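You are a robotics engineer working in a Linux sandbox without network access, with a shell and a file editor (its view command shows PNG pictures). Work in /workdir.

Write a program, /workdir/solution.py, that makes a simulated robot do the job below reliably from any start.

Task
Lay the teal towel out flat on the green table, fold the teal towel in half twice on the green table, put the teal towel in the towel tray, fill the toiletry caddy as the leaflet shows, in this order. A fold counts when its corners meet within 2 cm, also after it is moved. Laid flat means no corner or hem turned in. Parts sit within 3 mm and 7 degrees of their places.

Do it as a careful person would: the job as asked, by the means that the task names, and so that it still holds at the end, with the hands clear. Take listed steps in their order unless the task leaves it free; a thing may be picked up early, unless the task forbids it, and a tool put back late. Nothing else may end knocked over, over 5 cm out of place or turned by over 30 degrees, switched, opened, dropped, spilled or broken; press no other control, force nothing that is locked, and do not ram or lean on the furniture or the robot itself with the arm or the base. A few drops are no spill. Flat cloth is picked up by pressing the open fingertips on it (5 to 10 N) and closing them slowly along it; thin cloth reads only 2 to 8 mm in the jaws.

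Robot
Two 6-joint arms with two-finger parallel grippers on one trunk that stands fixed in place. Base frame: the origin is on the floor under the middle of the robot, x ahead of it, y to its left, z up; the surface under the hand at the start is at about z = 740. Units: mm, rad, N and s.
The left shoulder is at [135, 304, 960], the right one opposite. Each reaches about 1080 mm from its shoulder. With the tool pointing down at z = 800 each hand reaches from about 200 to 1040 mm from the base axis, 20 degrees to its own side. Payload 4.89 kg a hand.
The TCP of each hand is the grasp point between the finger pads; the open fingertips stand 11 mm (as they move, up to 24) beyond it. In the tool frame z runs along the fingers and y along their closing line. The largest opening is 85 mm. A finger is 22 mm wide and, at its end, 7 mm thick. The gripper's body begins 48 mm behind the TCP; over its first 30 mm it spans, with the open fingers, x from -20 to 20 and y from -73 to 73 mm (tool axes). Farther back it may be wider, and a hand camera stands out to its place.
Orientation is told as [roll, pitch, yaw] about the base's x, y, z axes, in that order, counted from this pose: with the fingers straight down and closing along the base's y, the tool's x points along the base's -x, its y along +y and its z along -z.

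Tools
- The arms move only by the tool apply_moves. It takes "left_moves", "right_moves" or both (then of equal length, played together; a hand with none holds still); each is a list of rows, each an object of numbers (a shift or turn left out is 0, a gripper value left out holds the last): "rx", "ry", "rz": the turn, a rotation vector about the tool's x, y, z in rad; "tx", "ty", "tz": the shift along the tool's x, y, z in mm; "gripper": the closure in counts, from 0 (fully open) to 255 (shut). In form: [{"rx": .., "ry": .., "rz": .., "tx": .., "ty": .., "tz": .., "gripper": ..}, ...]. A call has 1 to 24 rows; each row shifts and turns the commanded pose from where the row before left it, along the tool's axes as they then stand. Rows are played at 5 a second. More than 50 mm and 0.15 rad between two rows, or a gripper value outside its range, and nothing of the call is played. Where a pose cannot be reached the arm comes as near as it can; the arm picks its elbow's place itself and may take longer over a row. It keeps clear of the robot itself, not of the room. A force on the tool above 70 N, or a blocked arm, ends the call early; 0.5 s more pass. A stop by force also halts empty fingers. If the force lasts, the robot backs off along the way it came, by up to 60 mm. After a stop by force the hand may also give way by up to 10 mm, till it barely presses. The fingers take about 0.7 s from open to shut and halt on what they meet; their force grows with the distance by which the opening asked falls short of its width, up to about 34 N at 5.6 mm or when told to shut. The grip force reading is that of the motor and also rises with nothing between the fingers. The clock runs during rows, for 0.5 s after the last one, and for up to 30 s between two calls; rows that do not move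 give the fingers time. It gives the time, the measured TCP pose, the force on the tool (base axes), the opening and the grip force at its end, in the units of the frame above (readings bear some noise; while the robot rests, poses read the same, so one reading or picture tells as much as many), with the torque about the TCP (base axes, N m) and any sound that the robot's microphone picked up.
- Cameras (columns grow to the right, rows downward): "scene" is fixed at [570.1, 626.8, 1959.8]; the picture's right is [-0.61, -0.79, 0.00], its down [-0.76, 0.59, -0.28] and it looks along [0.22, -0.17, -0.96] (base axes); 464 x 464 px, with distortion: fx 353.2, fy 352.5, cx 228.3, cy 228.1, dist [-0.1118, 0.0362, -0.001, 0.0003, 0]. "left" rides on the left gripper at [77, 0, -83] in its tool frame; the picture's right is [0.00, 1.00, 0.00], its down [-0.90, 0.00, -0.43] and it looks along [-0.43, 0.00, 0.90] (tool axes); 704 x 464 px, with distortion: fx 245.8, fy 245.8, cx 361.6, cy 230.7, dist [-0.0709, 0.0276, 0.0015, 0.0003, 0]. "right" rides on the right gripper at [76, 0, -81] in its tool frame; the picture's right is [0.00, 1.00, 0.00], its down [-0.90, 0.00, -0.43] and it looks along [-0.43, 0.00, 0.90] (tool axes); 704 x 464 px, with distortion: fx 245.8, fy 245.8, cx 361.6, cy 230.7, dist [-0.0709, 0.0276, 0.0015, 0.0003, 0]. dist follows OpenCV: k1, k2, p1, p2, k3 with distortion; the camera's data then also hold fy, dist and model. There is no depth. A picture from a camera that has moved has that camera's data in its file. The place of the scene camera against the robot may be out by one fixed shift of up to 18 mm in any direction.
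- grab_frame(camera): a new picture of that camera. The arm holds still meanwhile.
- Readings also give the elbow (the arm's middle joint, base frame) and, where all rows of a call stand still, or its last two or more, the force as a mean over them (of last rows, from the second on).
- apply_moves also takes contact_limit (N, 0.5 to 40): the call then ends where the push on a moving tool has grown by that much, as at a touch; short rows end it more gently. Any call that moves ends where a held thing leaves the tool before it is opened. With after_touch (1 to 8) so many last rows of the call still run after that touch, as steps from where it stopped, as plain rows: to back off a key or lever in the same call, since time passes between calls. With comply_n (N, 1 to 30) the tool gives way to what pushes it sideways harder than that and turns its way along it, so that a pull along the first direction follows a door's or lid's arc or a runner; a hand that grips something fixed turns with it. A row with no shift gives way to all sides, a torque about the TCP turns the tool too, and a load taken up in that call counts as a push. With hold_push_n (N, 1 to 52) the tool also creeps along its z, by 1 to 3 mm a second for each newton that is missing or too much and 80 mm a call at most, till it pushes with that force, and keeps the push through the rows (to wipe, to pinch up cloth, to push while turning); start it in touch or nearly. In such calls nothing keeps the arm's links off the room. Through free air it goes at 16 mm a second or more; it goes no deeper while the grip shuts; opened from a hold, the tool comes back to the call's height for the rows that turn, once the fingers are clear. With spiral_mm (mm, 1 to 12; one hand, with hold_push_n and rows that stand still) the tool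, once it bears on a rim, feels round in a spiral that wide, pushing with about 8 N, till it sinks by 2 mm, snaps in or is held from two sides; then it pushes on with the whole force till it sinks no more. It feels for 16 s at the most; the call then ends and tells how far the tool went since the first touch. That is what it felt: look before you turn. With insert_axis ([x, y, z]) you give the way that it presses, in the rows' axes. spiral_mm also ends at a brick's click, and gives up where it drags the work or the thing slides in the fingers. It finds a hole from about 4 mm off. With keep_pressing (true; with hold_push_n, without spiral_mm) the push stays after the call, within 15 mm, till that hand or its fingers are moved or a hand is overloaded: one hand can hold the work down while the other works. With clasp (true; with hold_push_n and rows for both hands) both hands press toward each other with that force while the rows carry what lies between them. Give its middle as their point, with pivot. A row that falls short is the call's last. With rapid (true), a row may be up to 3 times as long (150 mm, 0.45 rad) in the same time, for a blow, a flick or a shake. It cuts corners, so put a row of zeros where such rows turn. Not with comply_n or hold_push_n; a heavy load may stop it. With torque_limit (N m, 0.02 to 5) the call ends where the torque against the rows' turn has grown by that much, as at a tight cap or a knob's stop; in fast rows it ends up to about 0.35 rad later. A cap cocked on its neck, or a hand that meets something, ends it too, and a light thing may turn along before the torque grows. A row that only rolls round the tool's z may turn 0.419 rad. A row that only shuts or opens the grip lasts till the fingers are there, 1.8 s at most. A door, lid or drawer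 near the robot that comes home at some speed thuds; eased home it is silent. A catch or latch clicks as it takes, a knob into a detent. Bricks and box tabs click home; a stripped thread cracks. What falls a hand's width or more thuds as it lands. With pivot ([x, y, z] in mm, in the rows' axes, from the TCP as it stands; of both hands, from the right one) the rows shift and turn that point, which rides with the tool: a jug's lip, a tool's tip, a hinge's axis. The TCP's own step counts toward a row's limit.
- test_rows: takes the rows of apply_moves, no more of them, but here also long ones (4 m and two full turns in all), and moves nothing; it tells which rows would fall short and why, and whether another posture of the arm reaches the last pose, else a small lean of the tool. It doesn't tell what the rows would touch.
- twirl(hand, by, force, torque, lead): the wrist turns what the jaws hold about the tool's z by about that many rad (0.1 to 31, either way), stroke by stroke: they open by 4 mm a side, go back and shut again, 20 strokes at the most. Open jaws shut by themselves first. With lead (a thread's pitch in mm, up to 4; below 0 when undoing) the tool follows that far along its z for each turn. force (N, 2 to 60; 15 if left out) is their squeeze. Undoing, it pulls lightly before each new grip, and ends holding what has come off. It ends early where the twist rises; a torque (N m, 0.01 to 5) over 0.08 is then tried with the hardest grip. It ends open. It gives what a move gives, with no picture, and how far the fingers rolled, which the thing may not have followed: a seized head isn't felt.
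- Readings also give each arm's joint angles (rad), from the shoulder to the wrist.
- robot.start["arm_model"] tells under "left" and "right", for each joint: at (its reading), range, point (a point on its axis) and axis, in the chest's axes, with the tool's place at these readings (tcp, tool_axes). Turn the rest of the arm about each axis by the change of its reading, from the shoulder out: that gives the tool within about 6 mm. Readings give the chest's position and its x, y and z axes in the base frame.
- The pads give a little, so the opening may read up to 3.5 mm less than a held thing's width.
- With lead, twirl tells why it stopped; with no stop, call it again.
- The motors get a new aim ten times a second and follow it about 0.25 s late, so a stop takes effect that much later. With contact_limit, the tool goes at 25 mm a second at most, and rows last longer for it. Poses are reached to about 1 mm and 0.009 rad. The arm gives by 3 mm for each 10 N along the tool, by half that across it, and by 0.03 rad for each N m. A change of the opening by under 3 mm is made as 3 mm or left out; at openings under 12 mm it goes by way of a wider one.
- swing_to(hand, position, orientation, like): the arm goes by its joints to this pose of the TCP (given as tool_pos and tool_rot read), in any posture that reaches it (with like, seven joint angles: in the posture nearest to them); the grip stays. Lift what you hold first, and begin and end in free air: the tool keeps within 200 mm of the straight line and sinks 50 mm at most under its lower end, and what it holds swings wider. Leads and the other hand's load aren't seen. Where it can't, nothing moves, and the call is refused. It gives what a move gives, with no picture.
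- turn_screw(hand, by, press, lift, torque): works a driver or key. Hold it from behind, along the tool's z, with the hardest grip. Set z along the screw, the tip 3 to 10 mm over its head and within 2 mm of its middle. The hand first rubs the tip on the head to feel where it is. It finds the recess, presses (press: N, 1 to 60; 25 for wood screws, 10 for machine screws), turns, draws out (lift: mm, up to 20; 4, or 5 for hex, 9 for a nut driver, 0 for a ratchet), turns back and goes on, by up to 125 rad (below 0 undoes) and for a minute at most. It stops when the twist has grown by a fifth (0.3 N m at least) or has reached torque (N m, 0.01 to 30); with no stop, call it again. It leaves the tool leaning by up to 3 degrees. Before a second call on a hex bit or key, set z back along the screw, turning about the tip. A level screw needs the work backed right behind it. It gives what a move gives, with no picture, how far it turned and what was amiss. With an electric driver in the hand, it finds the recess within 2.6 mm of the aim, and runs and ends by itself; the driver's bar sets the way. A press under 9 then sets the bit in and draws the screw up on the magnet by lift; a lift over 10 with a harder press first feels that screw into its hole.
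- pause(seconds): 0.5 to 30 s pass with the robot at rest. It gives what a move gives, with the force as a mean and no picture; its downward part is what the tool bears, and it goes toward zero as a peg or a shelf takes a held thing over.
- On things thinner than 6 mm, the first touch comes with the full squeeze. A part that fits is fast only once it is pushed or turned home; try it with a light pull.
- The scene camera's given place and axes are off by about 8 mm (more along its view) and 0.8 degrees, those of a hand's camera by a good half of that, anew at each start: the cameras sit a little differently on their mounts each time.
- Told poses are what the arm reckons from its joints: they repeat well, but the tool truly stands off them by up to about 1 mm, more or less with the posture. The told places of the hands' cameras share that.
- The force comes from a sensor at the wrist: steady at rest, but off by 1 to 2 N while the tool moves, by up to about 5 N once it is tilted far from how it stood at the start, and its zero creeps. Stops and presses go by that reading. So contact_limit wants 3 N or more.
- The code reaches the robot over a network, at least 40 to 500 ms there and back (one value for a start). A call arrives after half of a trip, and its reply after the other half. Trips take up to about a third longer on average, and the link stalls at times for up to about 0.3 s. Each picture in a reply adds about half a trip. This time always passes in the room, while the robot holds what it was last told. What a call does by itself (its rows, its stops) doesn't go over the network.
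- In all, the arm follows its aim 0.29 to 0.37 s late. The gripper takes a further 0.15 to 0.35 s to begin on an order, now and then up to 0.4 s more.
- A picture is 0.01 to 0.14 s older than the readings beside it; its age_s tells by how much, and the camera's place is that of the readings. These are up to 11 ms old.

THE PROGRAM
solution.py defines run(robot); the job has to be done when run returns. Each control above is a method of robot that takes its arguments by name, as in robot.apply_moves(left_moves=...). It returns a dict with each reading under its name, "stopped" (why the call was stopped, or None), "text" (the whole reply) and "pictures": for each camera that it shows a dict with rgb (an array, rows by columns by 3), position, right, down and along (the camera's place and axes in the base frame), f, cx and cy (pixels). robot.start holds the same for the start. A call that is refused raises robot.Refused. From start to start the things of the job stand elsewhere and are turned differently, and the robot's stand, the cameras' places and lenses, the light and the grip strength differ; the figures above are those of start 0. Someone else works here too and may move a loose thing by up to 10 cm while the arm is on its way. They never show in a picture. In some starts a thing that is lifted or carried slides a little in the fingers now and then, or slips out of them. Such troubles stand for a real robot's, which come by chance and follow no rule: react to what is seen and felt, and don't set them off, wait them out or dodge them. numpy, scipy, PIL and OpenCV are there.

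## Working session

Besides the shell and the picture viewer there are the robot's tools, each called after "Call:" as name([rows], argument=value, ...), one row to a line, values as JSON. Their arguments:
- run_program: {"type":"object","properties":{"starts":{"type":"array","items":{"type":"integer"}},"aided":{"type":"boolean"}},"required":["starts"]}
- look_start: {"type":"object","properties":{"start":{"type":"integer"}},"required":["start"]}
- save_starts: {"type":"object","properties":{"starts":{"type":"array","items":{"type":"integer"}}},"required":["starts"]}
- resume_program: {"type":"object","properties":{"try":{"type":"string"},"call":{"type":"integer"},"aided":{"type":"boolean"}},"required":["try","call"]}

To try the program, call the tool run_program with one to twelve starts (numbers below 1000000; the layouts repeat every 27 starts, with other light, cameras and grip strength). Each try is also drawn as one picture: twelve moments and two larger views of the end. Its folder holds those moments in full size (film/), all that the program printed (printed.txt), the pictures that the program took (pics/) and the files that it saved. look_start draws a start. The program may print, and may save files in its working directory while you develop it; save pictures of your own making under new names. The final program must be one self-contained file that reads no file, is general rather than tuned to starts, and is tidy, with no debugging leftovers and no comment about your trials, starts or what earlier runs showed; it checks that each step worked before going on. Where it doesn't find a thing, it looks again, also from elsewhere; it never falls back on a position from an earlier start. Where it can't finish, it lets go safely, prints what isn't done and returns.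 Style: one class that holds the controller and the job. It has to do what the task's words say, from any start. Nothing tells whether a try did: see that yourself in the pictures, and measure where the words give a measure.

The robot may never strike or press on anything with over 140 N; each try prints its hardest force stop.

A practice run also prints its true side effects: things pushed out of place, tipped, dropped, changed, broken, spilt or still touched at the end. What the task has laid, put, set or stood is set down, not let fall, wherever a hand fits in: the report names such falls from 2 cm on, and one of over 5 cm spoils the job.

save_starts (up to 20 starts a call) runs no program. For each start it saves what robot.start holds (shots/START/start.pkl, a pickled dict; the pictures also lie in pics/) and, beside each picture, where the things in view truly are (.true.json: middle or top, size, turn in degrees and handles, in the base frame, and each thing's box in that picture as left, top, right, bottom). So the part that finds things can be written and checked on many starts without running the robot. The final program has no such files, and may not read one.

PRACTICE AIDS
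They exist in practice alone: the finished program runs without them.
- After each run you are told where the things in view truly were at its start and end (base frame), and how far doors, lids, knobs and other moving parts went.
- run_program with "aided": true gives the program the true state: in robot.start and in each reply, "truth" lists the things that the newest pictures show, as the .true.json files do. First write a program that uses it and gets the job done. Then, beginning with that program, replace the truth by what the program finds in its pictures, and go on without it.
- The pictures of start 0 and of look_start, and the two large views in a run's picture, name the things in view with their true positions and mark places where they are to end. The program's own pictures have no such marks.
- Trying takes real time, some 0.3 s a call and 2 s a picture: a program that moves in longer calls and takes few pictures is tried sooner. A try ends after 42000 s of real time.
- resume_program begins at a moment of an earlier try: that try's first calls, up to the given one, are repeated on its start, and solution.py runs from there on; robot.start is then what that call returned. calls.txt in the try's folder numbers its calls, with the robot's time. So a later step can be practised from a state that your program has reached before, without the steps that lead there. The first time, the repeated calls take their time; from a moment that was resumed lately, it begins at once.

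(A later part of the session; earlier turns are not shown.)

```bash
cd /workdir; L() { grep -v "caddy\|force on the tool\|flatspot" runs/$1/log.txt | sed 's/ open [0-9.]*//; s/ top [0-9]*//' | cut -c1-150; }; L 029_start13
```

```text
#20 t42 table [ -8.3 422.6] 44.80 z 738.7
#26 t56 parts 9
#30 t66 SEE (70,302,3) (-65,244,2) (-127,281,9) (110,130,6)
      area 0.258 box (210,211) room 96 (-107,154)f18 (-125,279)f37 (-45,288)f26 (61,301)f22 (62,307)f22 (88,241)f24 (82,282)f28 (112,130)f5 (22,99)f17
#34 t85 pinch l(97,141,3) o6.7
#36 t93  carry l(-128,200,637) | (-76,161,390) (-123,192,147) (-128,234,259) (-125,202,637)
#43 t111 tail right (-108,188,176) o2.9 | (-47,179,391) (-113,183,144) (-170,245,260) (-124,203,637)
#44 t117  carry r(-290,136,380) l(119,-62,380) | (-46,39,213) (-306,135,351) (-182,63,158) (124,-61,380)
#45 t123  carry r(-181,360,65) l(225,163,66) | (3,141,3) (-197,356,37) (-158,128,3) (230,165,66)
#47 t127  letgo (8,133,4) (-167,421,6) (-152,126,3) (230,165,65)
#49 t130 NEAR (-167,125) (8,133,4) (-167,421,6) (-152,126,3) (230,165,65)
      found [-142.4  129. ] f4
#53 t143 pinch r(-122,150,11) o0.0
the fingers did not catch the towel
#62 t177  letgo (-35,329,3) (-124,92,3) (-18,192,3) (-76,397,9)
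#66 t183 SEE (-35,329,3) (-124,92,3) (-18,192,3) (-76,397,9)
      area 0.329 box (170,294) room 58 (-120,96)f25 (-96,364)f71 (-81,400)f20 (30,345)f7 (-59,74)f7
#71 t207 pinch l(1,327,6) o8.0
#73 t214  carry l(-124,198,637) OFF(2,5,-3) | (-123,248,591) (-110,190,253) (-187,177,224) (-148,200,458)
#79 t228 tail right (-182,189,261) o2.4 | (-124,247,590) (-110,197,253) (-172,181,223) (-149,204,459)
#80 t233  carry r(-290,136,380) l(47,-27,382) | (85,6,323) (-219,90,125) (-302,146,346) (-17,15,223)
#81 t237  carry r(-182,205,641) OFF(-34,-41,1) l(61,200,610) | (81,267,590) (-194,205,383) (-183,212,606) (32,256,440)
#89 t256 tail left (-175,163,232) o3.5 | (-171,164,201) (-213,232,386) (-185,215,607) (-200,281,349)
#90 t261  carry r(-290,135,380) l(72,-40,381) | (49,-56,371) (-163,70,149) (-300,143,346) (7,38,249)
#91 t265  carry l(-128,202,639) r(-319,200,610) | (-141,179,622) (-259,220,349) (-336,211,579) (-71,218,480)
#99 t283 tail right (-113,240,259) o3.2 | (-142,180,622) (-169,215,295) (-119,241,226) (-144,156,491)
#100 t289  carry r(-290,135,380) l(48,-28,380) | (23,-42,370) (-190,92,155) (-310,139,354) (-8,41,239)
#101 t292  carry r(-180,205,640) OFF(-33,-40,0) l(62,200,609) | (48,185,587) (-182,203,404) (-189,204,608) (56,202,457)
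#109 t311 tail left (-139,215,308) o3.2 | (-137,257,231) (-221,220,410) (-191,202,609) (-116,151,358)
#110 t316  carry r(-289,136,380) l(5,-7,381) | (-52,-31,319) (-103,48,216) (-310,136,354) (-85,69,135)
#111 t320  carry l(-130,201,638) r(-319,200,610) | (-168,173,564) (-148,205,444) (-344,198,589) (-120,240,372)
no two opposite corners were caught
#120 t348  letgo (-114,309,3) (12,321,3) (-105,141,5) (-76,254,7)
#124 t354 SEE (-114,309,3) (12,321,3) (-105,141,5) (-76,254,7)
      area 0.250 box (157,270) room 114 (-107,138)f9 (-86,355)f16 (-52,411)f8 (58,342)f15 (-46,131)f12
#129 t374 pinch l(-46,378,9) o3.2
#131 t381  carry l(-128,200,637) | (-139,156,552) (-37,228,385) (-185,162,241) (-114,254,330)
#143 t411 tail right (-148,158,274) o4.0 | (-129,154,554) (-30,197,386) (-145,153,238) (-113,250,330)
#144 t416  carry r(-290,134,379) l(33,-19,380) | (99,59,310) (-139,63,204) (-301,139,345) (-123,81,149)
#145 t420  carry r(-181,204,639) OFF(-34,-39,0) l(61,200,610) | (32,275,535) (-105,172,425) (-179,208,603) (-90,238,381)
#153 t439 tail left (-151,276,259) o2.9 | (-149,269,240) (-219,155,416) (-183,207,602) (-205,239,366)
#154 t444  carry r(-288,134,381) l(53,-30,381) | (33,-41,384) (-133,59,201) (-303,139,346) (-70,61,191)
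#155 t449  carry l(-128,202,639) r(-318,199,610) | (-142,184,636) (-223,230,397) (-339,204,578) (-150,266,410)
#163 t467 tail right (-79,174,244) o2.9 | (-142,184,636) (-138,217,360) (-65,170,215) (-100,176,404)
#164 t472  carry r(-290,135,381) l(64,-35,381) | (44,-45,383) (-130,77,185) (-298,125,352) (-168,51,362)
#165 t476  carry r(-182,207,640) OFF(-33,-42,0) l(61,200,609) | (46,186,601) (-119,163,408) (-180,193,612) (-118,149,557)
#179 t507 tail left (-187,168,248) o2.4 | (-186,184,229) (-206,201,394) (-184,193,611) (-191,306,379)
#180 t512  carry r(-288,135,380) l(58,-32,379) | (47,-44,359) (-163,79,157) (-298,125,351) (-78,64,170)
#181 t516  carry l(-128,202,639) r(-320,199,610) | (-127,187,620) (-272,145,366) (-329,190,581) (-162,177,384)
no two opposite corners were caught
#190 t544  letgo (-22,416,8) (51,156,3) (-47,132,3) (-7,289,3)
#194 t550 SEE (-22,416,8) (51,156,3) (-47,132,3) (-7,289,3)
      area 0.306 box (175,352) room 102 (-105,57)f11 (-70,374)f12 (-56,385)f22 (-16,400)f131 (52,321)f11 (52,154)f9 (1,140)f23 (-49,57)f11
#199 t574 pinch l(35,162,3) o6.4
#200 t580  carry l(-129,201,637) | (-184,231,260) (-123,206,638) (-98,180,381) (-116,187,144)
#206 t594 tail right (-98,182,213) o3.2 | (-186,244,262) (-123,206,638) (-97,153,382) (-80,181,149)
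#207 t599  carry r(-290,135,380) l(88,-47,380) | (-184,82,155) (95,-45,380) (-109,40,218) (-307,120,317)
#208 t604  carry r(-182,205,641) OFF(-34,-41,0) l(62,199,611) | (-184,224,407) (68,202,615) (-106,151,415) (-187,176,585)
#216 t622 tail left (-92,268,314) o3.2 | (-185,226,405) (-91,262,295) (-195,165,413) (-202,173,594)
#217 t627  carry r(-289,135,380) l(14,-12,379) | (-217,131,138) (-2,-21,379) (-102,1,248) (-311,115,322)
#218 t631  carry l(-128,201,640) r(-319,200,610) | (-302,222,360) (-139,188,636) (-144,103,506) (-346,183,553)
#238 t678 tail right (-77,238,242) o0.0 | (-83,204,283) (-139,188,635) (-123,145,478) (-52,251,209)
the towel's lowest corner was not caught
#246 t706  letgo (-9,102,3) (-61,387,5) (-111,313,3) (7,132,5)
#250 t711 SEE (-9,102,3) (-61,387,5) (-111,313,3) (7,132,5)
      area 0.327 box (198,364) room 100 (-103,115)f10 (-113,309)f10 (-38,446)f14 (98,204)f14 (-28,81)f25
#255 t731 pinch l(-72,136,11) o4.8
#257 t738  carry l(-128,201,637) | (-117,173,568) (-146,252,319) (-109,277,235) (-203,193,414)
#263 t756 tail right (-94,280,268) o7.2 | (-117,174,568) (-147,264,320) (-107,295,241) (-197,191,413)
#264 t762  carry r(-289,135,380) l(44,-27,380) | (48,-71,320) (-196,12,228) (-313,152,363) (-52,0,168)
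#265 t766  carry r(-182,207,640) OFF(-33,-42,0) l(63,199,611) | (81,183,538) (-171,171,435) (-194,223,612) (14,193,383)
#273 t785 tail left (-120,254,230) o2.9 | (-113,224,217) (-227,261,450) (-194,222,612) (-161,265,320)
#274 t790  carry r(-290,135,380) l(81,-43,379) | (63,-52,404) (-157,82,198) (-314,151,363) (-12,38,183)
#275 t795  carry l(-129,201,639) r(-319,201,610) | (-145,181,659) (-260,171,398) (-347,216,597) (-98,179,421)
#295 t840 tail right (-117,248,228) o4.5 | (-144,181,658) (-94,257,338) (-135,253,203) (-147,130,431)
#296 t845  carry r(-290,134,380) l(77,-41,381) | (60,-49,406) (-164,70,193) (-316,139,365) (-20,39,187)
#297 t850  carry r(-182,206,640) OFF(-34,-42,0) l(61,200,610) | (40,180,623) (-171,224,423) (-199,212,615) (-2,215,401)
#305 t868 tail left (-117,189,254) o2.9 | (-126,202,220) (-196,245,425) (-199,211,615) (-189,234,327)
#306 t873  carry r(-289,136,379) l(58,-32,380) | (34,-47,356) (-167,72,188) (-315,142,365) (-50,53,147)
#307 t877  carry l(-127,201,639) r(-321,200,610) | (-146,190,610) (-266,222,398) (-349,204,600) (-121,209,370)
no two opposite corners were caught
#316 t905  letgo (-98,368,3) (10,196,3) (-60,219,3) (-107,185,14)
#320 t910 SEE (-98,368,3) (10,196,3) (-60,219,3) (-107,185,14)
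      area 0.270 box (164,284) room 118 (-113,160)f8 (-91,369)f20 (-65,424)f13 (52,245)f16
#325 t934 pinch l(-77,182,9) o6.4
#327 t941  carry l(-128,202,637) | (-127,163,363) (-76,203,148) (-225,189,282) (-136,183,622)
#333 t955 tail right (-80,232,165) o2.4 | (-110,173,361) (-71,218,148) (-209,169,281) (-135,184,622)
#335 t962  carry r(-289,135,380) l(133,-68,381) | (-38,-2,180) (-282,143,361) (-138,55,159) (119,-84,371)
#336 t967  carry r(-182,360,65) l(241,156,66) | (3,75,5) (-178,366,43) (-106,105,3) (230,138,55)
#338 t971  letgo (5,70,5) (-166,390,9) (-101,105,3) (231,137,55)
#340 t973 NEAR (-167,125) (5,70,5) (-166,390,9) (-101,105,3) (231,137,55)
a corner of the towel is not where it should be
#349 t1003  letgo (-111,224,5) (26,195,2) (-103,82,15) (-3,438,16)
FAILED the towel does not lie folded in its tray
```

```bash
cd /workdir; L() { grep -v "caddy\|force on the tool\|flatspot" runs/$1/log.txt | sed 's/ open [0-9.]*//; s/ top [0-9]*//' | cut -c1-130; }; L 029_start22 | head -90
```

```text
#20 t36 table [ 11.1 420.5] 44.69 z 739.6
#26 t48 parts 9
#30 t57 SEE (90,300,3) (-46,242,2) (-108,279,9) (129,128,6)
      area 0.259 box (210,211) room 46 (-88,154)f18 (-106,279)f33 (-23,288)f27 (74,311)f26 (86,295)f29 (86,305)f22 (113,235)f27 (1
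#34 t75 pinch l(116,141,3) o6.0
#36 t81  carry l(-113,200,635) | (-63,134,396) (-120,196,144) (-155,228,256) (-110,201,635)
#43 t98 tail right (-102,189,158) o2.9 | (-26,177,393) (-108,193,141) (-167,228,257) (-109,202,635)
#45 t104  carry r(-250,135,381) l(172,-69,381) | (9,26,210) (-264,140,368) (-133,60,166) (176,-69,380)
#46 t109  carry r(-143,361,65) l(281,156,66) | (60,133,4) (-157,363,52) (-104,132,3) (285,157,66)
#48 t112  letgo (67,125,4) (-108,425,6) (-97,130,3) (285,157,66)
#50 t114 NEAR (-128,125) (67,125,4) (-108,425,6) (-97,130,3) (285,157,66)
      found [-99.8 128.5] f3
    #53 None | hardest press of base, trunk or arm so far: 33 N
    #54 None | hardest press of base, trunk or arm so far: 54 N
#54 t122 pinch r(-75,149,15) o25.2
the fingers did not catch the towel
    #55 None | hardest press of base, trunk or arm so far: 56 N
    #56 None | hardest press of base, trunk or arm so far: 56 N
    #57 None | hardest press of base, trunk or arm so far: 56 N
    #58 None | hardest press of base, trunk or arm so far: 56 N
    #59 None | hardest press of base, trunk or arm so far: 56 N
    #60 None | hardest press of base, trunk or arm so far: 56 N
    #61 None | hardest press of base, trunk or arm so far: 56 N
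    #62 None | hardest press of base, trunk or arm so far: 56 N
    #63 None | hardest press of base, trunk or arm so far: 56 N
#63 t152  letgo (73,245,20) (-50,154,3) (-56,69,3) (12,387,14)
    #64 None | hardest press of base, trunk or arm so far: 56 N
    #66 None | hardest press of base, trunk or arm so far: 56 N
#67 t156 SEE (73,245,20) (-50,154,3) (-56,69,3) (12,387,14)
      area 0.284 box (171,292) room 57 (-55,69)f21 (12,392)f11 (72,245)f5 (21,90)f20
    #68 None | hardest press of base, trunk or arm so far: 56 N
    #69 None | hardest press of base, trunk or arm so far: 56 N
    #70 None | hardest press of base, trunk or arm so far: 56 N
    #72 None | hardest press of base, trunk or arm so far: 56 N
#72 t174 pinch l(42,228,19) o8.4
    #73 None | hardest press of base, trunk or arm so far: 56 N
#73 t180  carry l(-110,198,637) | (-87,225,647) (-41,183,430) (-126,118,418) (-174,257,411)
    #74 None | hardest press of base, trunk or arm so far: 56 N
    #76 None | hardest press of base, trunk or arm so far: 56 N
    #78 None | hardest press of base, trunk or arm so far: 56 N
    #79 None | hardest press of base, trunk or arm so far: 56 N
    #80 None | hardest press of base, trunk or arm so far: 56 N
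    #82 None | hardest press of base, trunk or arm so far: 56 N
    #84 None | hardest press of base, trunk or arm so far: 56 N
    #85 None | hardest press of base, trunk or arm so far: 56 N
    #86 None | hardest press of base, trunk or arm so far: 56 N
    #88 None | hardest press of base, trunk or arm so far: 56 N
    #90 None | hardest press of base, trunk or arm so far: 56 N
    #91 None | hardest press of base, trunk or arm so far: 56 N
#91 t214 tail right (-189,236,371) o0.0 | (-88,226,646) (-43,192,429) (-127,119,417) (-174,257,411)
the towel's lowest corner was not caught
    #92 None | hardest press of base, trunk or arm so far: 56 N
    #93 None | hardest press of base, trunk or arm so far: 56 N
    #94 None | hardest press of base, trunk or arm so far: 56 N
    #95 None | hardest press of base, trunk or arm so far: 56 N
    #96 None | hardest press of base, trunk or arm so far: 56 N
    #97 None | hardest press of base, trunk or arm so far: 56 N
    #98 None | hardest press of base, trunk or arm so far: 56 N
    #99 None | hardest press of base, trunk or arm so far: 56 N
#99 t240  letgo (28,368,48) (27,194,9) (-120,237,12) (-13,324,2)
    #100 None | hardest press of base, trunk or arm so far: 56 N
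    #102 None | hardest press of base, trunk or arm so far: 56 N
#103 t244 SEE (28,368,48) (27,194,9) (-120,237,12) (-13,324,2)
      area 0.228 box (199,211) room 45 (-130,239)f18 (-96,387)f17 (-20,437)f19 (6,400)f24 (56,332)f24 (71,260)f13 (27,193)f4
    #104 None | hardest press of base, trunk or arm so far: 56 N
    #105 None | hardest press of base, trunk or arm so far: 56 N
    #106 None | hardest press of base, trunk or arm so far: 56 N
    #108 None | hardest press of base, trunk or arm so far: 56 N
#108 t266 pinch l(21,224,7) o6.5
    #109 None | hardest press of base, trunk or arm so far: 56 N
    #110 None | hardest press of base, trunk or arm so far: 56 N
#110 t273  carry l(-111,201,636) | (-153,183,290) (-98,185,623) (-29,152,406) (-118,269,206)
    #111 None | hardest press of base, trunk or arm so far: 56 N
    #113 None | hardest press of base, trunk or arm so far: 56 N
    #115 None | hardest press of base, trunk or arm so far: 56 N
    #116 None | hardest press of base, trunk or arm so far: 56 N
#116 t286 tail right (-106,268,222) o4.3 | (-153,211,288) (-98,184,622) (-34,142,408) (-104,264,202)
    #117 None | hardest press of base, trunk or arm so far: 56 N
#117 t291  carry r(-257,135,381) l(115,-44,382) | (-189,84,197) (112,-64,366) (-3,27,151) (-263,134,361)
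    #118 None | hardest press of base, trunk or arm so far: 56 N
#118 t295  carry r(-163,205,640) OFF(-34,-41,0) l(82,199,609) | (-174,249,454) (93,185,591) (12,250,365) (-164,201,620)
    #119 None | hardest press of base, trunk or arm so far: 56 N
    #120 None | hardest press of base, trunk or arm so far: 56 N
    #121 None | hardest press of base, trunk or arm so far: 56 N
    #123 None | hardest press of base, trunk or arm so far: 56 N
    #125 None | hardest press of base, trunk or arm so far: 56 N
    #126 None | hardest press of base, trunk or arm so far: 56 N
#126 t313 tail left (-96,215,233) o2.4 | (-163,240,450) (-84,176,222) (-159,258,308) (-161,204,618)
    #127 None | hardest press of base, trunk or arm so far: 56 N
#127 t318  carry r(-257,135,380) l(107,-42,379) | (-152,78,213) (86,-54,416) (20,10,183) (-264,136,360)
```

```bash
cd /workdir; L() { grep -v "caddy\|force on the tool\|flatspot" runs/$1/log.txt | sed 's/ open [0-9.]*//; s/ top [0-9]*//' | cut -c1-130; }; L 029_start1 | head -120
```

```text
#19 t40 table [ 24.8 422.7] 44.61 z 738.7
#25 t53 parts 9
#29 t64 SEE (104,301,3) (-32,244,2) (-94,282,10) (120,142,37)
      area 0.251 box (209,211) room 9 (-12,163)f10 (-57,167)f25 (-74,157)f18 (-91,280)f31 (-7,291)f25 (98,300)f26 (97,311)f25 (116
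#33 t79 pinch l(9,162,4) o0.0
the fingers did not catch the towel
#41 t95 SEE (104,301,3) (-33,246,2) (-84,298,10) (120,142,37)
      area 0.258 box (207,219) room 9 (-77,162)f10 (-80,296)f21 (-4,293)f24 (99,299)f27 (99,309)f25 (120,253)f18 (118,267)f21 (136
#45 t108 pinch l(-57,194,14) o7.4
#46 t114  carry l(-38,197,636) | (-33,284,263) (-3,207,512) (-63,259,595) (-9,141,369)
#53 t134 tail right (-4,274,291) o2.7 | (-35,281,263) (-3,207,511) (-63,259,595) (-4,140,369)
#54 t140  carry r(-257,136,379) l(55,-16,380) | (-296,140,368) (-5,3,267) (56,1,404) (-180,146,162)
#55 t144  carry r(-43,200,642) l(152,199,611) | (-71,208,613) (170,179,498) (148,215,641) (-42,260,428)
#63 t167 tail left (-15,287,256) o5.1 | (-71,208,613) (-9,104,379) (-25,305,244) (-40,235,421)
#64 t172  carry r(-258,136,381) l(93,-34,380) | (-296,140,369) (-19,-30,256) (91,-36,356) (-148,119,172)
#65 t176  carry l(-37,200,639) r(-228,201,610) | (-269,202,609) (-23,125,497) (-38,205,617) (-197,240,382)
#73 t195 tail right (-13,243,202) o2.3 | (33,272,174) (-1,158,439) (-38,198,620) (7,177,291)
#74 t200  carry r(-256,134,379) l(132,-53,381) | (-273,128,323) (-35,13,245) (130,-55,359) (-161,116,235)
#75 t205  carry r(-148,361,66) l(242,172,66) | (-177,341,24) (35,150,8) (240,170,45) (-97,252,10)
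#77 t209  letgo (-181,352,10) (42,142,8) (239,171,45) (-92,247,9)
#79 t212 NEAR (-134,125) (-181,352,10) (42,142,8) (239,171,45) (-92,247,9)
a corner of the towel is not where it should be
#88 t244  letgo (0,163,3) (-54,337,3) (-34,355,11) (19,56,17)
#92 t250 SEE (0,163,3) (-54,337,3) (-34,355,11) (19,56,17)
      area 0.307 box (136,375) room 52 (8,58)f12 (-55,355)f35 (-21,437)f10 (66,94)f13
#97 t273 pinch l(-7,405,11) o7.0
#99 t281  carry l(-33,203,637) OFF(6,1,-3) | (-16,236,191) (-92,171,439) (-75,172,632) (22,192,266)
#105 t298 tail right (-19,228,219) o3.5 | (9,230,191) (-86,179,435) (-75,172,631) (38,183,269)
#106 t304  carry r(-256,136,380) l(114,-43,380) | (-254,162,353) (-85,17,384) (70,-56,400) (-200,69,250)
#107 t308  carry r(-43,200,641) l(155,200,609) | (-37,227,620) (56,192,542) (110,175,586) (-104,135,511)
#121 t341 tail left (-12,260,261) o2.3 | (-44,229,629) (-69,183,296) (-16,269,242) (-67,92,516)
#122 t346  carry r(-257,134,381) l(84,-30,381) | (-258,162,358) (-10,27,134) (82,-46,372) (-200,79,247)
#123 t351  carry l(-36,201,640) r(-228,200,610) | (-235,227,584) (-6,210,380) (-31,188,631) (-239,150,462)
#131 t373 tail right (-27,206,184) o3.5 | (-58,215,174) (-78,199,383) (-29,190,626) (54,268,313)
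#132 t379  carry r(-256,134,379) l(146,-59,380) | (-288,138,384) (11,78,192) (132,-64,376) (-130,59,248)
#133 t384  carry r(-145,359,66) l(256,165,66) | (-178,355,71) (42,206,3) (243,159,61) (-60,195,4)
#135 t388  letgo (-128,307,6) (67,189,3) (246,157,55) (-33,183,4)
#137 t391 NEAR (-134,125) (-128,307,6) (67,189,3) (246,157,55) (-33,183,4)
a corner of the towel is not where it should be
#146 t422  letgo (26,168,3) (6,264,3) (-37,379,3) (29,124,4)
#150 t428 SEE (26,168,3) (6,264,3) (-37,379,3) (29,124,4)
      area 0.311 box (184,283) room 62 (-59,315)f24 (-68,315)f34 (-19,381)f19 (36,396)f24 (64,381)f17 (25,124)f10
#155 t453 pinch l(17,142,7) o6.2
#156 t459  carry l(-38,201,637) | (-32,152,377) (-34,170,169) (-48,273,284) (-36,194,627)
#162 t472 tail right (-22,175,200) o2.7 | (-14,163,375) (-26,172,168) (-79,249,283) (-37,195,627)
#163 t477  carry r(-256,135,380) l(131,-51,380) | (-121,31,392) (-272,134,352) (-141,68,168) (128,-58,372)
#164 t483  carry r(-149,361,65) l(239,173,65) | (-8,261,91) (-165,355,37) (-107,136,4) (237,164,58)
#166 t487  letgo (19,317,37) (-129,428,3) (-98,133,4) (237,164,57)
#168 t489 NEAR (-134,125) (19,317,37) (-129,428,3) (-98,133,4) (237,164,57)
      found [-102.   130.6] f4
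#172 t501 pinch r(-85,154,5) o0.0
the fingers did not catch the towel
#181 t535  letgo (-55,201,8) (-21,136,2) (-79,102,3) (-19,403,8)
#185 t541 SEE (-55,201,8) (-21,136,2) (-79,102,3) (-19,403,8)
      area 0.345 box (191,315) room 58 (-79,104)f5 (-109,230)f28 (-67,356)f16 (-21,403)f4 (61,123)f24 (34,90)f12
#190 t565 pinch l(-19,371,4) o6.6
#192 t572  carry l(-39,200,637) | (-100,110,417) (-55,167,177) (-24,268,271) (-39,220,645)
#198 t586 tail right (-31,165,188) o2.7 | (-89,98,418) (-59,174,176) (-34,275,273) (-39,221,645)
#199 t592  carry r(-255,135,380) l(141,-57,381) | (-90,-18,334) (-285,139,382) (-135,81,180) (151,-37,381)
#200 t597  carry r(-149,360,65) l(249,169,65) | (23,204,20) (-179,356,67) (-97,161,4) (256,190,66)
#202 t601  letgo (43,184,15) (-113,378,6) (-83,160,4) (256,190,66)
#204 t603 NEAR (-134,125) (43,184,15) (-113,378,6) (-83,160,4) (257,189,66)
      found [-85.5 158.4] f3
#208 t620 pinch r(-66,179,6) o6.6
#209 t626  carry r(-131,60,377) l(180,60,380) | (155,145,180) (-140,58,101) (-142,60,363) (188,81,380)
#210 t630  carry r(-130,300,125) l(180,301,125) | (188,182,11) (-153,86,3) (-141,299,111) (183,322,129)
#212 t634  letgo (187,183,11) (-155,85,3) (-140,298,111) (219,280,37)
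#216 t642 NEAR (-151,100) (187,183,11) (-155,85,3) (-140,298,111) (219,280,37)
      found [-156.    83.5] f5
#220 t660 pinch l(-145,100,4) o5.9
#221 t666  carry l(116,123,455) r(-110,120,460) | (164,141,70) (129,122,455) (-124,120,449) (-84,207,71)
#222 t669  carry r(-128,-61,425) l(98,-61,424) | (150,-62,36) (111,-62,423) (-141,-57,415) (-85,52,44)
#224 t676  carry r(-139,216,104) OFF(-4,-5,-1) l(96,216,103) | (115,1,-130) (109,215,102) (-154,215,99) (-175,19,-96)
#225 t676   drape {'lead': 10.3, 'width': 229.5}
#226 t680  carry r(-133,437,15) l(99,424,14) | (110,50,3) (111,424,16) (-146,432,10) (-185,89,3)
#228 t685  letgo (111,51,3) (115,467,11) (-123,480,7) (-185,89,3)
#233 t694 SEE (111,51,3) (115,467,11) (-123,480,7) (-185,89,3)
      area 0.906 box (298,421) room 10 (-186,88)f5 (-140,476)f30 (116,470)f5 (110,51)f4
#235 t698 NEAR (110,51) (111,51,3) (115,467,11) (-123,480,7) (-185,89,3)
      found [108.4  50.7] f4
#239 t715 pinch r(-169,96,5) o3.9 l(96,64,4) o6.6
#240 t718  carry r(-169,108,277) l(96,72,277) | (111,69,274) (120,262,11) (-164,301,3) (-182,110,271)
#241 t721  carry r(-169,-60,424) l(97,-60,425) | (113,-61,423) (99,-25,39) (-186,-39,36) (-181,-57,416)
#242 t726  carry r(-169,216,106) l(98,214,103) | (114,213,101) (102,2,-137) (-183,-27,-139) (-183,215,100)
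#243 t726   drape {'lead': -8.0, 'width': 265.6}
#244 t731  carry r(-168,417,11) l(96,426,13) | (112,425,13) (119,41,3) (-178,35,8) (-180,414,6)
#246 t734  letgo (113,451,11) (119,41,3) (-178,35,8) (-183,450,8)
FAILED the towel does not lie folded in its tray
```

```bash
cd /workdir; sed -n '/def open_out/,/# -.* folding/p' src_027/30_towel.py; for s in 1 12 13 2 22 5; do echo == $s; grep "RESULT\|FAILED\|^[a-z]" runs/027_start$s/log.txt | cut -c1-100 | head -12; done; nproc
```

```text
    def open_out(self, shape, depth):
        """Find a short edge by way of a diagonal, and lay the towel out from it.

        The lowest point of a hanging towel is a corner. With two opposite corners held apart, the other two
        hang free and can be laid on the table. If the towel did not hang by a corner, only one is laid open.
        """
        centre, options = shape.line.mean(0), [(1e3, 0, shape.line.mean(0))]
        for corner in shape.corners:
            lengthwise = corner.inward @ unit(self.heading - azimuth('left', self.world(corner.point)))
            point = corner.point + (depth + 14 * lengthwise ** 2) * corner.inward
            if self.room(point) > 22 and point[1] > 20 and not self.strain('left', point, 1060):
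                known = self.loose_corner is not None and norm(corner.point - self.loose_corner) < 50
                options.append((corner.flaw - 20 * known, len(options), point))
        self.loose_corner = None
        self.pinch({'left': outward('left', self.world(min(options)[2]))})
        u = self.flat_spot()[0] + 35
        hang = np.array([u + 100.0, 200])
        hang[0] -= self.strain('right', hang, 1040)
        self.carry(*({'left': outward('left', self.world(*station))}
                     for station in ((self.tip('left')[:2], 110), ((centre + hang) / 2, 380), (hang, 520), (hang, 640))), step=30)
        self.take_tail(hang)
        along, across, end = unit(-.35), unit(PI / 2 - .35), np.array([u, 360])
        width = norm(self.tip('left') - self.tip('right')) - 8

        def held(back, height):
            return {hand: outward(hand, self.world(end - back * across + offset * along, height), lean)
                    for hand, offset, lean in (('right', 0, .8), ('left', width, 0))}

        self.carry(held(250, 380), step=25, rest=6)
        self.carry(held(250, 290), held(200, 230), held(70, 115), held(0, 55), step=25)
        if width < 425:
            self.loose_corner = end
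            return self.let_go(HANDS)
        self.let_go(['left'])
        self.take_flap(end + (35, -205))

    def take_tail(self, hang):
        """With the right hand, take the lowest corner of the towel that hangs from the left."""
        ahead = raised(unit(azimuth('right', self.world(hang))), 0)
        aside = np.cross(UP, ahead)
        sideways, heights = np.meshgrid(np.arange(-160, 161, 1.5), np.arange(50, 440, 1.5))
        points = self.world(hang) + heights[..., None] * UP + sideways[..., None] * aside
        for _ in range(3):
            rays = []
            for side in (-60, 60):
                self.move({'right': outward('right', self.world(hang, 260) - 230 * ahead + side * aside, 1.45, .2)}, opening=85, rest=5)
                view = self.look('right')
                cloth = largest(ndimage.binary_opening(share([view], ['teal'], points) > .5))
                if not cloth.any():
                    raise RuntimeError('the hanging towel was not found')
                rays.append((view['position'], points[cloth & (heights < heights[cloth].min() + 6)].mean(0) - view['position']))
            (a, from_a), (b, from_b) = rays
            spans = np.linalg.lstsq(np.c_[from_a, -from_b], b - a, rcond=None)[0].clip(.75, 1.25)
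            tail = (a + spans[0] * from_a + b + spans[1] * from_b) / 2 + 17 * UP
            self.move({'right': outward('right', tail - 80 * ahead + 15 * UP, 1.25)},
                      {'right': outward('right', tail + 16 * ahead - 3 * UP, 1.25)}, step=25)
            self.set_fingers(['right'], 0)
            if self.has_cloth('right'):
                return
        raise RuntimeError("the towel's lowest corner was not caught")

    def take_flap(self, expected):
        """With the left hand, take the corner that shares a short edge with the right hand's; then spread the towel."""
        corner, _ = self.corner_near(self.overview(expected + (40, -20), 300, 40), expected, 90)
        turn = bearing(corner.inward) - PI / 4
        right, left = self.tip('right')[:2], corner.point + turned((10, INSET), turn)
        self.pinch({'left': self.square(right, left, 0, PI / 2 - turn)['left']})
        width = min(norm(left - right), 225)

        def held(at, height, back):
            return self.square(at, at + width * unit(-back), height, back, .3)

        self.carry({'left': self.square(right, left, 70, PI / 2 - turn)['left'], 'right': self.pose('right')},
                   held(right + (20, -10), 200, .42 * PI), held(right + (25, -70), 380, .2 * PI),
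                   held(right + (20, -220), 460, 0), step=30, rest=0)
        self.spread(width, stretch=True)

    # ------------------------------------------------------------ folding
== 1
the towel's lowest corner was not caught
the towel slipped from the fingers
the fingers did not catch the towel
FAILED the towel does not lie folded in its tray
== 12
RESULT flat t224
RESULT fold1 True box(208,301) t276 top-bottom [[6.0, 8.0], [-5.0, 18.0]]
RESULT fold2 True box(159,219) t326 max 30 (0,-30,2) (-4,-7,13) (-18,-21,19)
RESULT fold2 False box(161,210) t386 max 35 (-29,-13,1) (-34,8,11) (-13,-1,11)
RESULT fold2 False box(164,211) t391 max 35 (-29,-13,1) (-34,8,11) (-13,-1,11)
the fingers did not catch the towel
FAILED the towel does not lie folded in its tray
== 13
the towel slipped from the fingers
the fingers did not catch the towel
the fingers did not catch the towel
FAILED the towel does not lie folded in its tray
== 2
RESULT flat t249
RESULT fold1 True box(208,303) t292 top-bottom [[4.0, 10.0], [-1.0, 2.0]]
RESULT fold2 True box(159,212) t339 max 22 (8,16,1) (2,22,13) (-8,20,20)
RESULT fold2 False box(161,202) t393 max 24 (13,5,12) (13,13,22) (-10,10,24)
RESULT fold2 False box(163,204) t397 max 24 (13,5,12) (13,13,22) (-10,10,24)
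FAILED the towel does not lie folded in its tray
== 22
RESULT flat t168
RESULT fold1 True box(210,306) t216 top-bottom [[11.0, 10.0], [6.0, 9.0]]
the fingers did not catch the towel
RESULT fold1 True box(212,308) t256 top-bottom [[2.0, 8.0], [2.0, 6.0]]
the fingers did not catch the towel
RESULT fold1 True box(211,307) t289 top-bottom [[0.0, 8.0], [-1.0, 6.0]]
the fingers did not catch the towel
RESULT fold1 True box(212,307) t327 top-bottom [[-1.0, 10.0], [-4.0, 6.0]]
the fingers did not catch the towel
RESULT fold1 True box(212,305) t356 top-bottom [[-1.0, 10.0], [-4.0, 6.0]]
FAILED the towel does not lie folded in its tray
== 5
the towel slipped from the fingers
RESULT flat t562
FAILED the towel does not lie folded in its tray
2
```

```bash
cd /workdir; L() { grep -v "caddy\|force on the tool\|flatspot\|hardest" runs/$1/log.txt | sed 's/ open [0-9.]*//; s/ top [0-9]*//' | cut -c1-130; }; L 027_start13 | head -40; echo; L 029_start2 | head -60
```

```text
#20 t42 table [ -8.4 422.5] 44.81 z 738.8
#26 t56 parts 9
#30 t65 SEE (70,302,3) (-65,244,2) (-127,281,9) (110,130,6)
      area 0.258 box (210,211) room 97 (-107,156)f17 (-125,278)f40 (-52,283)f26 (63,300)f24 (63,306)f23 (88,240)f25 (111,131)f5 (1
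#34 t84 pinch l(96,141,3) o6.1
#36 t91  carry l(-131,205,635) OFF(2,-5,-5) | (-80,164,389) (-124,205,145) (-133,239,257) (-127,208,636)
#43 t110 tail None (-113,196,172) o3.2 | (-45,183,392) (-122,193,143) (-175,243,257) (-127,207,636)
#45 t117  carry r(-256,125,380) l(173,-30,381) | (-5,48,217) (-272,126,355) (-139,74,165) (178,-29,381)
#46 t122  carry r(-171,360,55) l(257,203,54) | (35,154,4) (-188,357,30) (-120,124,3) (262,204,55)
#48 t126  letgo (20,158,4) (-188,359,29) (-140,122,3) (210,235,14)
#52 t133 NEAR (-136,155) (20,158,4) (-188,359,29) (-140,122,3) (210,235,14)
      found [-140.4  122.2] f3
#56 t151 pinch l(-136,141,4) o6.7
#58 t159  carry l(74,140,455) r(-151,140,460) | (-150,59,171) (-166,140,433) (88,139,453) (8,130,73)
#59 t162  carry r(-158,-56,425) OFF(-4,-9,0) l(73,-60,425) | (-147,-124,130) (-166,-57,395) (86,-63,422) (17,-36,40)
#61 t170  carry r(-186,214,105) l(74,215,105) | (-289,-16,-26) (-206,207,93) (88,214,101) (-6,-15,-115)
#62 t170   drape {'lead': -45.0, 'width': 259.0}
#63 t175  carry r(-186,387,14) l(72,432,13) | (-232,106,31) (-204,375,6) (86,432,12) (43,50,4)
#65 t179  letgo (-229,113,32) (-178,367,8) (86,466,9) (38,52,4)
#70 t189 SEE (-229,113,32) (-178,367,8) (86,466,9) (38,52,4)
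      area 0.911 box (296,421) room -4 (-248,109)f6 (-201,437)f4 (85,467)f4 (38,49)f4
#72 t193 NEAR (38,49) (-229,113,32) (-178,367,8) (86,466,9) (38,52,4)
      found [37.4 50. ] f4
#76 t208 pinch r(-229,114,32) o1.6 l(25,62,3) o2.9
#77 t211  carry r(-230,125,275) l(24,71,276) | (-231,124,274) (-179,217,16) (95,283,9) (38,68,279)
#78 t214  carry r(-185,-60,425) l(73,-59,426) | (-185,-61,423) (-188,-94,4) (95,-103,14) (86,-60,430)
    #79 stopped in row 11 (right hand): the held thing left the tool; the comm | stopped in row 11 (right hand): the held thing le
#79 t217  carry r(-186,4,182) OFF(-150,145,75) l(74,7,182) OFF(-146,148,77) | (69,4,-93) (49,-24,-339) (22,9,-213) (87,7,186)
the towel slipped from the fingers
#86 t238  letgo (-9,236,16) (-53,220,3) (-89,110,11) (-41,383,12)
#90 t244 SEE (-9,236,16) (-53,220,3) (-89,110,11) (-41,383,12)
      area 0.299 box (184,294) room 82 (-73,104)f20 (-124,154)f20 (-152,257)f7 (-48,385)f10 (53,108)f12
#95 t268 pinch l(-38,360,3) o6.7
#97 t275  carry l(-126,200,636) | (-137,240,392) (-178,212,146) (-93,130,267) (-119,209,650)
#103 t289 tail None (-153,216,173) o5.1 | (-131,233,391) (-162,211,146) (-77,125,270) (-119,209,650)
#105 t296  carry r(-256,127,380) l(169,-32,379) | (22,27,176) (-272,126,357) (-146,111,185) (182,-26,390)
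#106 t302  carry r(-171,359,55) l(258,202,54) | (46,86,6) (-185,355,32) (-120,187,3) (269,210,69)
#108 t307  letgo (44,92,6) (-185,355,31) (-129,180,3) (240,280,54)
#112 t315 NEAR (-136,155) (44,92,6) (-185,355,31) (-129,180,3) (240,280,54)
      found [-129.9  179.3] f5

#19 t32 table [ -2.2 421.2] 45.27 z 739.7
#25 t43 parts 9
#29 t51 SEE (78,301,3) (-57,242,2) (-120,279,9) (119,130,6)
      area 0.255 box (208,211) room 69 (-98,156)f16 (-121,284)f29 (-42,282)f25 (53,301)f19 (76,295)f30 (89,271)f27 (87,294)f34 (12
#33 t68 pinch l(108,139,3) o5.6
#35 t75  carry l(-62,201,636) | (5,145,401) (-93,213,143) (-99,206,240) (-61,199,639)
#42 t91 tail right (-59,210,163) o3.2 | (22,192,397) (-73,213,140) (-112,221,242) (-61,199,639)
#43 t96  carry r(-281,134,380) l(138,-68,381) | (-34,20,204) (-304,135,365) (-167,61,167) (139,-69,385)
#44 t101  carry r(-172,360,65) l(247,158,66) | (21,134,7) (-196,355,50) (-139,131,4) (248,155,69)
#46 t105  letgo (25,128,7) (-146,419,7) (-135,132,4) (248,155,69)
#48 t107 NEAR (-158,125) (25,128,7) (-146,419,7) (-135,132,4) (248,155,69)
      found [-133.2  132.2] f3
#52 t121 pinch r(-114,153,5) o6.4
#53 t126  carry r(-154,58,376) l(202,60,380) | (230,84,115) (-180,60,109) (-167,59,359) (202,59,383)
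#54 t130  carry r(-154,301,126) l(204,299,124) | (200,85,42) (-192,102,3) (-166,299,109) (204,297,127)
#56 t133  letgo (203,97,45) (-192,102,3) (-165,298,110) (189,243,39)
#60 t139 NEAR (-175,100) (203,97,45) (-192,102,3) (-165,298,109) (189,243,39)
      found [-191.3  103.4] f5
#64 t151 pinch l(-179,119,3) o4.1
#65 t156  carry l(89,122,454) OFF(3,0,-6) r(-134,121,460) | (103,111,65) (107,120,456) (-149,121,447) (-24,126,105)
#66 t158  carry r(-139,-60,425) l(81,-60,425) | (98,-37,36) (100,-61,425) (-153,-58,413) (-33,-27,70)
#68 t165  carry r(-159,217,107) l(81,215,104) | (45,-17,-127) (100,214,104) (-174,215,100) (-54,-10,-67)
#69 t165   drape {'lead': -22.6, 'width': 237.8}
#70 t168  carry r(-156,391,13) l(81,414,13) | (95,35,3) (100,412,17) (-170,387,6) (-22,73,3)
#72 t172  letgo (95,35,3) (89,448,11) (-161,436,34) (-22,75,3)
#77 t179 SEE (95,35,3) (89,448,11) (-159,436,35) (-22,75,3)
      area 0.758 box (279,417) room 62 (-108,38)f9 (-170,454)f31 (90,452)f5 (93,35)f6
#82 t197 pinch l(82,47,3) o2.8
#84 t203  carry l(-62,202,637) | (-60,202,635) (-63,255,242) (-143,232,134) (-76,127,373)
#90 t215 tail right (-133,193,166) o4.1 | (-60,202,635) (-88,236,242) (-138,194,131) (-71,126,373)
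#91 t220  carry r(-279,135,380) l(142,-66,379) | (142,-67,378) (-152,97,166) (-299,133,351) (-33,1,182)
#92 t225  carry r(-174,360,64) l(248,158,66) | (249,157,65) (-133,140,3) (-193,353,35) (6,84,7)
#94 t229  letgo (249,157,65) (-130,142,3) (-201,364,6) (6,83,7)
#96 t231 NEAR (-158,125) (249,157,64) (-130,142,3) (-201,364,5) (6,83,7)
      found [-129.2  142.7] f4
#100 t245 pinch r(-112,166,4) o6.0
#101 t250  carry r(-156,61,376) l(199,60,380) | (200,60,378) (-159,57,357) (-225,76,117) (-49,21,280)
#102 t254  carry r(-153,300,125) l(200,301,126) | (202,301,125) (-154,294,106) (-204,104,13) (-48,253,36)
#104 t257  letgo (171,254,25) (-154,293,106) (-203,99,11) (-86,234,27)
#108 t264 NEAR (-175,100) (171,254,25) (-154,293,106) (-203,99,11) (-86,234,27)
      found [-200.9  102.1] f25
#112 t274 pinch l(-195,120,8) o0.0
the fingers did not catch the towel
#119 t294  letgo (35,177,7) (-48,409,24) (-52,321,3) (-22,87,3)
#124 t303 SEE (35,177,7) (-48,409,24) (-52,321,3) (-22,87,3)
      area 0.320 box (166,347) room 106 (-115,329)f11 (-42,415)f6 (55,323)f8 (20,244)f25 (30,210)f69 (28,210)f20 (5,61)f5
#128 t315 pinch l(-2,86,7) o4.3
#130 t321  carry l(-61,200,636) | (4,226,373) (-77,292,245) (-13,160,358) (-29,166,572)
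#136 t335 tail right (-62,266,289) o4.3 | (15,218,376) (-57,276,242) (-11,158,358) (-31,164,573)
#137 t340  carry r(-280,135,381) l(30,-15,380) | (-61,65,131) (-296,136,335) (-204,79,245) (42,-60,303)
#138 t344  carry r(-73,201,640) OFF(-7,-9,0) l(128,199,612) | (79,224,357) (-69,216,595) (-67,234,489) (173,180,541)
#146 t363 tail left (-38,156,261) o4.1 | (-23,233,318) (-77,228,598) (-60,185,482) (-25,124,251)
#147 t368  carry r(-281,134,381) l(57,-28,380) | (-19,44,162) (-301,145,335) (-233,103,229) (45,-42,408)
#148 t372  carry l(-61,200,640) r(-252,200,610) | (-19,255,418) (-283,214,572) (-266,194,451) (-75,172,653)
#156 t387 tail right (-111,243,232) o4.1 | (-38,265,423) (-108,245,198) (-51,224,311) (-75,172,653)
#157 t392  carry r(-280,134,379) l(84,-41,380) | (-6,29,169) (-292,136,349) (-198,93,211) (71,-54,409)
#158 t396  carry r(-72,199,640) OFF(-7,-6,0) l(130,200,610) | (113,252,389) (-68,204,607) (-33,256,472) (110,172,616)
#166 t411 tail left (-27,128,246) o3.2 | (1,206,313) (-70,202,606) (-51,188,456) (-28,127,225)
#167 t415  carry r(-280,136,379) l(74,-36,381) | (-27,37,141) (-293,139,349) (-210,92,208) (60,-52,376)
#168 t419  carry l(-63,201,638) r(-252,200,609) | (-18,234,383) (-273,202,583) (-269,209,426) (-69,188,623)
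```

```bash
cd /workdir; L() { grep -v "caddy\|force on the tool\|flatspot\|hardest" runs/$1/log.txt | sed 's/ open [0-9.]*//; s/ top [0-9]*//' | cut -c1-150; }; L 029_start15 | sed -n '/RESULT fold1/,$p' | head -50; cat dev/r3.py dev/r1.py; ls runs/029_start16/pics | tr '\n' ' '
```

```text
RESULT fold1 True box(207,304) t290 top-bottom [[8.0, 8.0], [-1.0, 4.0]]
#115 t290  preslide (96,26,3) (95,30,10) (-195,38,18) (-203,31,3)
#121 t308  slid (96,-22,-16) (95,-28,-2) (-196,-24,7) (-203,-20,-12)
#125 t314 NEAR (-206,178) (96,-22,-16) (95,-28,-2) (-196,-24,7) (-203,-20,-12)
      found [-195.7  180. ] f4
#132 t334 pinch r(-182,146,4) o10.9
#132 t334  side inset 22 l(-180,-4,10) o6.2 (87,-24,-14) (89,-27,0) (-193,-25,19) (-193,-16,12)
#133 t335  carry r(-153,147,65) l(-152,-2,70) | (87,-24,-14) (89,-27,0) (-164,-23,81) (-164,-14,73)
#134 t341  carry r(-166,-35,295) l(-21,-35,295) | (19,-85,55) (37,-14,48) (-12,-56,311) (-17,-51,302)
#136 t347  carry r(-166,197,108) l(-20,198,109) | (47,77,13) (43,82,7) (-18,178,127) (-20,182,117)
#137 t347 NEAR (2,33) (47,77,13) (43,82,7) (-18,178,127) (-20,182,117)
a corner of the towel is not where it should be
#142 t367  letgo (99,253,8) (96,270,6) (55,444,11) (61,357,15)
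#147 t374 SEE (99,253,8) (96,270,6) (55,444,11) (61,357,15)
      area 0.307 box (203,219) room 40 (-96,247)f14 (-124,342)f8 (-129,349)f11 (-134,433)f7 (55,449)f20 (61,382)f20 (100,254)f5
#147 t374 fold1 False box(203,219) t374 (99,253,8) (96,270,6) (55,444,11) (61,357,15)
RESULT fold1 False box(203,219) t374 top-bottom [[6.0, -87.0], [3.0, -17.0]]
#151 t379 SEE (99,253,8) (96,270,6) (55,444,11) (61,357,15)
      area 0.308 box (202,216) room 38 (-97,248)f12 (-129,429)f7 (51,443)f17 (63,384)f18 (98,254)f5
#151 t379 fold1 False box(202,216) t379 (99,253,8) (96,270,6) (55,444,11) (61,357,15)
RESULT fold1 False box(202,216) t379 top-bottom [[6.0, -87.0], [3.0, -17.0]]
#155 t384 SEE (99,253,8) (96,270,6) (55,444,11) (61,357,15)
      area 0.316 box (204,219) room 37 (-96,248)f13 (-132,432)f6 (54,448)f20 (61,385)f20 (99,255)f5
#160 t407 pinch l(82,271,6) o5.9
#162 t414  carry l(-69,202,636) | (-67,200,631) (-122,189,246) (-94,257,144) (-98,135,407)
#180 t450 tail right (-78,231,154) o2.3 | (-67,200,631) (-111,183,245) (-114,237,145) (-102,138,407)
#181 t456  carry r(-285,135,380) l(142,-70,380) | (140,-73,375) (-165,82,199) (-322,136,388) (-31,26,207)
#182 t461  carry r(-179,360,64) l(251,152,66) | (250,149,60) (-117,164,3) (-215,352,72) (21,121,8)
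#184 t464  letgo (251,149,60) (-104,166,3) (-188,334,10) (31,111,8)
#186 t467 NEAR (-164,125) (251,149,60) (-104,166,3) (-188,334,10) (31,111,8)
      found [-101.5  165. ] f4
#190 t482 pinch r(-81,186,5) o6.2
#191 t488  carry r(-161,60,376) l(169,60,380) | (168,56,375) (-174,55,359) (-201,53,109) (210,43,116)
#192 t492  carry r(-160,300,124) l(170,301,126) | (171,299,120) (-172,292,107) (-203,91,3) (212,94,8)
#194 t496  letgo (191,270,26) (-172,291,107) (-204,91,3) (214,98,8)
#198 t502 NEAR (-181,100) (191,270,26) (-172,291,107) (-204,91,3) (214,98,8)
      found [-203.4   92.3] f4
#202 t519 pinch l(-191,109,3) o6.2
#203 t524  carry l(86,119,454) OFF(1,1,-6) r(-140,119,460) | (-60,171,104) (-156,111,449) (98,118,464) (71,142,52)
#204 t527  carry r(-122,-60,425) l(104,-59,426) | (-154,12,73) (-140,-63,412) (116,-59,435) (97,-40,21)
#206 t535  carry r(-166,216,106) l(103,215,104) | (-79,-1,-82) (-157,198,90) (117,215,113) (46,-11,-141)
#207 t535   drape {'lead': -42.6, 'width': 266.2}
#208 t538  carry r(-164,372,14) l(103,413,14) | (-46,56,3) (-151,352,6) (112,406,26) (89,15,3)
#210 t542  letgo (-46,56,3) (-161,449,3) (124,427,8) (89,15,3)
FAILED the towel does not lie folded in its tray
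def run(robot):
    k=DevT(Spy(robot)); k.find_table(); t=k.T('green table'); k.heading=PI/4; k.origin=np.array(t['top'][:2])-421*unit(-PI/4)
    def P(pt,h,d,lean,m):
        d=math.radians(d); A=attitude(k.heading-d+.5*PI+m*PI,lean*unit(k.heading-d)); return k.world(pt,h)-TIP*A[:,2],A
    for m,d in((0,75),(0,60),(0,45),(1,20)):
        out=[]
        g=np.array([-178,-16.]); w=unit(math.radians(d))
        for pt,h,l in((g-45*w,200,.6),(g-45*w,120,1.2),(g-45*w,13,1.2),(g,11,1.2),(g,150,1.0),(g,200,.3)):
            p,A=P(pt,h,d,l,m); t0=k.robot.time; ok=k.go(p,A,rest=2); q,B=k.pose('left')
            out.append('%d:%d/%.2f/%.0fs%s'%(posture('left',p,A)[0],norm(p-q),norm(Rotation.from_matrix(A.T@B).as_rotvec()),k.robot.time-t0,'' if ok else 'STOP'))
        print('RESULT',m,d,*out)
def run(robot):
    k=Dev(Spy(robot)); v=k.find_table(); k.board=k.table_patch(v,-1); k.say('table',k.origin,math.degrees(k.heading),k.board)
    k.calibrate(k.board); k.say('cal',k.caddy*[1,1,1,57.3],k.mount['left']*[1,1,1,57.3,57.3,57.3],LASTFIT[0][1])
    p=k.world((-560,150),60); k.go(p+[0,0,100],attitude(0))
    if robot.start['left_tool_pos'][0]%2<1:
      for w in (85,58,44,23,0):
        k.go(p*[1,1,0]+[0,0,k.table_z+fingertip(w)+6],attitude(0),opening=w,rest=4); f0=k.reading['left_force'][2]
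        k.shift(['left'],-10*UP,step=1,contact_limit=4); f=k.reading['left_force'][2]-f0
        k.say('tip',w,k.opening('left'),'%.1f'%(k.pose('left')[0][2]+.3*f-k.table_z),'F %.1f'%f); k.shift(['left'],20*UP)
    k.survey(); k.say({p.name:v[0] for p,v in k.last_seen.items()})
    for part in PARTS:
        for _ in range(2):
            if part not in k.seated: k.put_in(part)
    k.rise(200); k.look_at(k.caddy[:3],220,0.3); k.report()
000_left.json 000_left.png 000_right.json 000_right.png 000_scene.json 000_scene.png 004_scene.json 004_scene.png 006_left.json 006_left.png 009_left.json 009_left.png 011_left.json 011_left.png 014_left.json 014_left.png 016_left.json 016_left.png 019_left.json 019_left.png 021_left.json 021_left.png 024_left.json 024_left.png 026_left.json 026_left.png 029_left.json 029_left.png 031_left.json 031_left.png 034_left.json 034_left.png 036_left.json 036_left.png 049_right.json 049_right.png 052_right.json 052_right.png 063_right.json 063_right.png 077_left.json 077_left.png 079_left.json 079_left.png 091_left.json 091_left.png 098_left.json 098_left.png 100_left.json 100_left.png 103_left.json 103_left.png 112_left.json 112_left.png 119_left.json 119_left.png 121_left.json 121_left.png 124_left.json 124_left.png 133_left.json 133_left.png 136_left.json 136_left.png 142_left.json 142_left.png 145_left.json 145_left.png 154_left.json 154_left.png 156_left.json 156_left.png 170_left.json 170_left.png 179_left.json 179_left.png 181_left.json 181_left.png 183_left.json 183_left.png 185_left.json 185_left.png 187_left.json 187_left.png 189_left.json 189_left.png 
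```

```bash
cd /workdir; ls runs/029_start15/pics | grep png | tr '\n' ' '; grep -n "" runs/029_start16/log.txt | sed -n '/RESULT fold1/,$p' | cut -c1-140 | grep -v "force on\|hardest" | head -14; cat dev/mont.py
```

```text
000_left.png 000_right.png 000_scene.png 004_scene.png 006_left.png 009_left.png 011_left.png 014_left.png 016_left.png 019_left.png 021_left.png 024_left.png 026_left.png 029_left.png 031_left.png 034_left.png 036_left.png 049_right.png 052_right.png 063_right.png 077_left.png 079_left.png 091_left.png 098_left.png 100_left.png 103_left.png 112_left.png 119_left.png 121_left.png 124_left.png 133_left.png 136_left.png 142_left.png 145_left.png 154_left.png 156_left.png 170_left.png 179_left.png 181_left.png 183_left.png 185_left.png 187_left.png 189_left.png 200_right.png 202_right.png 206_right.png 208_right.png 213_right.png 215_right.png 224_right.png 235_left.png 237_left.png 247_left.png 68:RESULT fold1 True box(210,303) t289 top-bottom [[6.0, -2.0], [-1.0, 1.0]]
69:#115 t289  preslide (149,29,3) (148,30,10) (-143,37,8) (-149,40,3) open 0.5 top 21
71:#121 t306  slid (149,-17,-24) (149,-24,-14) (-144,-23,-1) (-150,-21,-7) open 0.5 top 21
72:#125 t312 NEAR (-147,179) (149,-17,-24) (149,-24,-14) (-144,-23,-1) (-150,-21,-7) open 0.5 top 21
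73:      found [-136.8  180.5] f4
75:#132 t331 pinch r(-124,146,4) o10.8
76:#132 t331  side inset 23 l(-128,-4,9) o5.2 (146,-21,-19) (146,-26,-9) (-144,-25,19) (-148,-19,14) open 0.48 top 26
77:#133 t333  carry r(-95,147,65) l(-94,-1,70) | (146,-21,-19) (146,-26,-9) (-109,-22,80) (-114,-17,75) open 0.43 top 86
78:#134 t338  carry r(-153,-35,294) l(-6,-34,296) | (33,-79,50) (52,-25,48) (1,-56,311) (-2,-58,306) open 0.09 top 314
79:#136 t344  carry r(-152,197,108) l(-6,198,108) | (56,71,14) (60,82,9) (-5,176,126) (-7,176,121) open 0.3 top 127
80:#137 t344 NEAR (18,33) (56,71,14) (60,82,9) (-5,176,126) (-7,176,121) open 0.3 top 127
81:a corner of the towel is not where it should be
82:#137 t344   flatspot [-188.   28.    0.]
83:#142 t364  letgo (82,229,3) (82,280,5) (47,409,46) (54,392,30) open 0.34 top 51
import sys
from PIL import Image
out=sys.argv[1]; cols=int(sys.argv[2]); sc=float(sys.argv[3]); ims=[Image.open(f).convert('RGB') for f in sys.argv[4:]]
from PIL import ImageDraw
ims2=[]
for f,im in zip(sys.argv[4:],ims):
    im=im.resize((int(im.width*sc),int(im.height*sc)),Image.LANCZOS); ImageDraw.Draw(im).text((3,3),f.split('/')[-1],fill=(255,255,0)); ims2.append(im)
ims=ims2
w=max(i.width for i in ims); h=max(i.height for i in ims)
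W=Image.new('RGB',(w*cols,h*((len(ims)+cols-1)//cols)))
for i,im in enumerate(ims): W.paste(im,(w*(i%cols),h*(i//cols)))
W.save(out)
```

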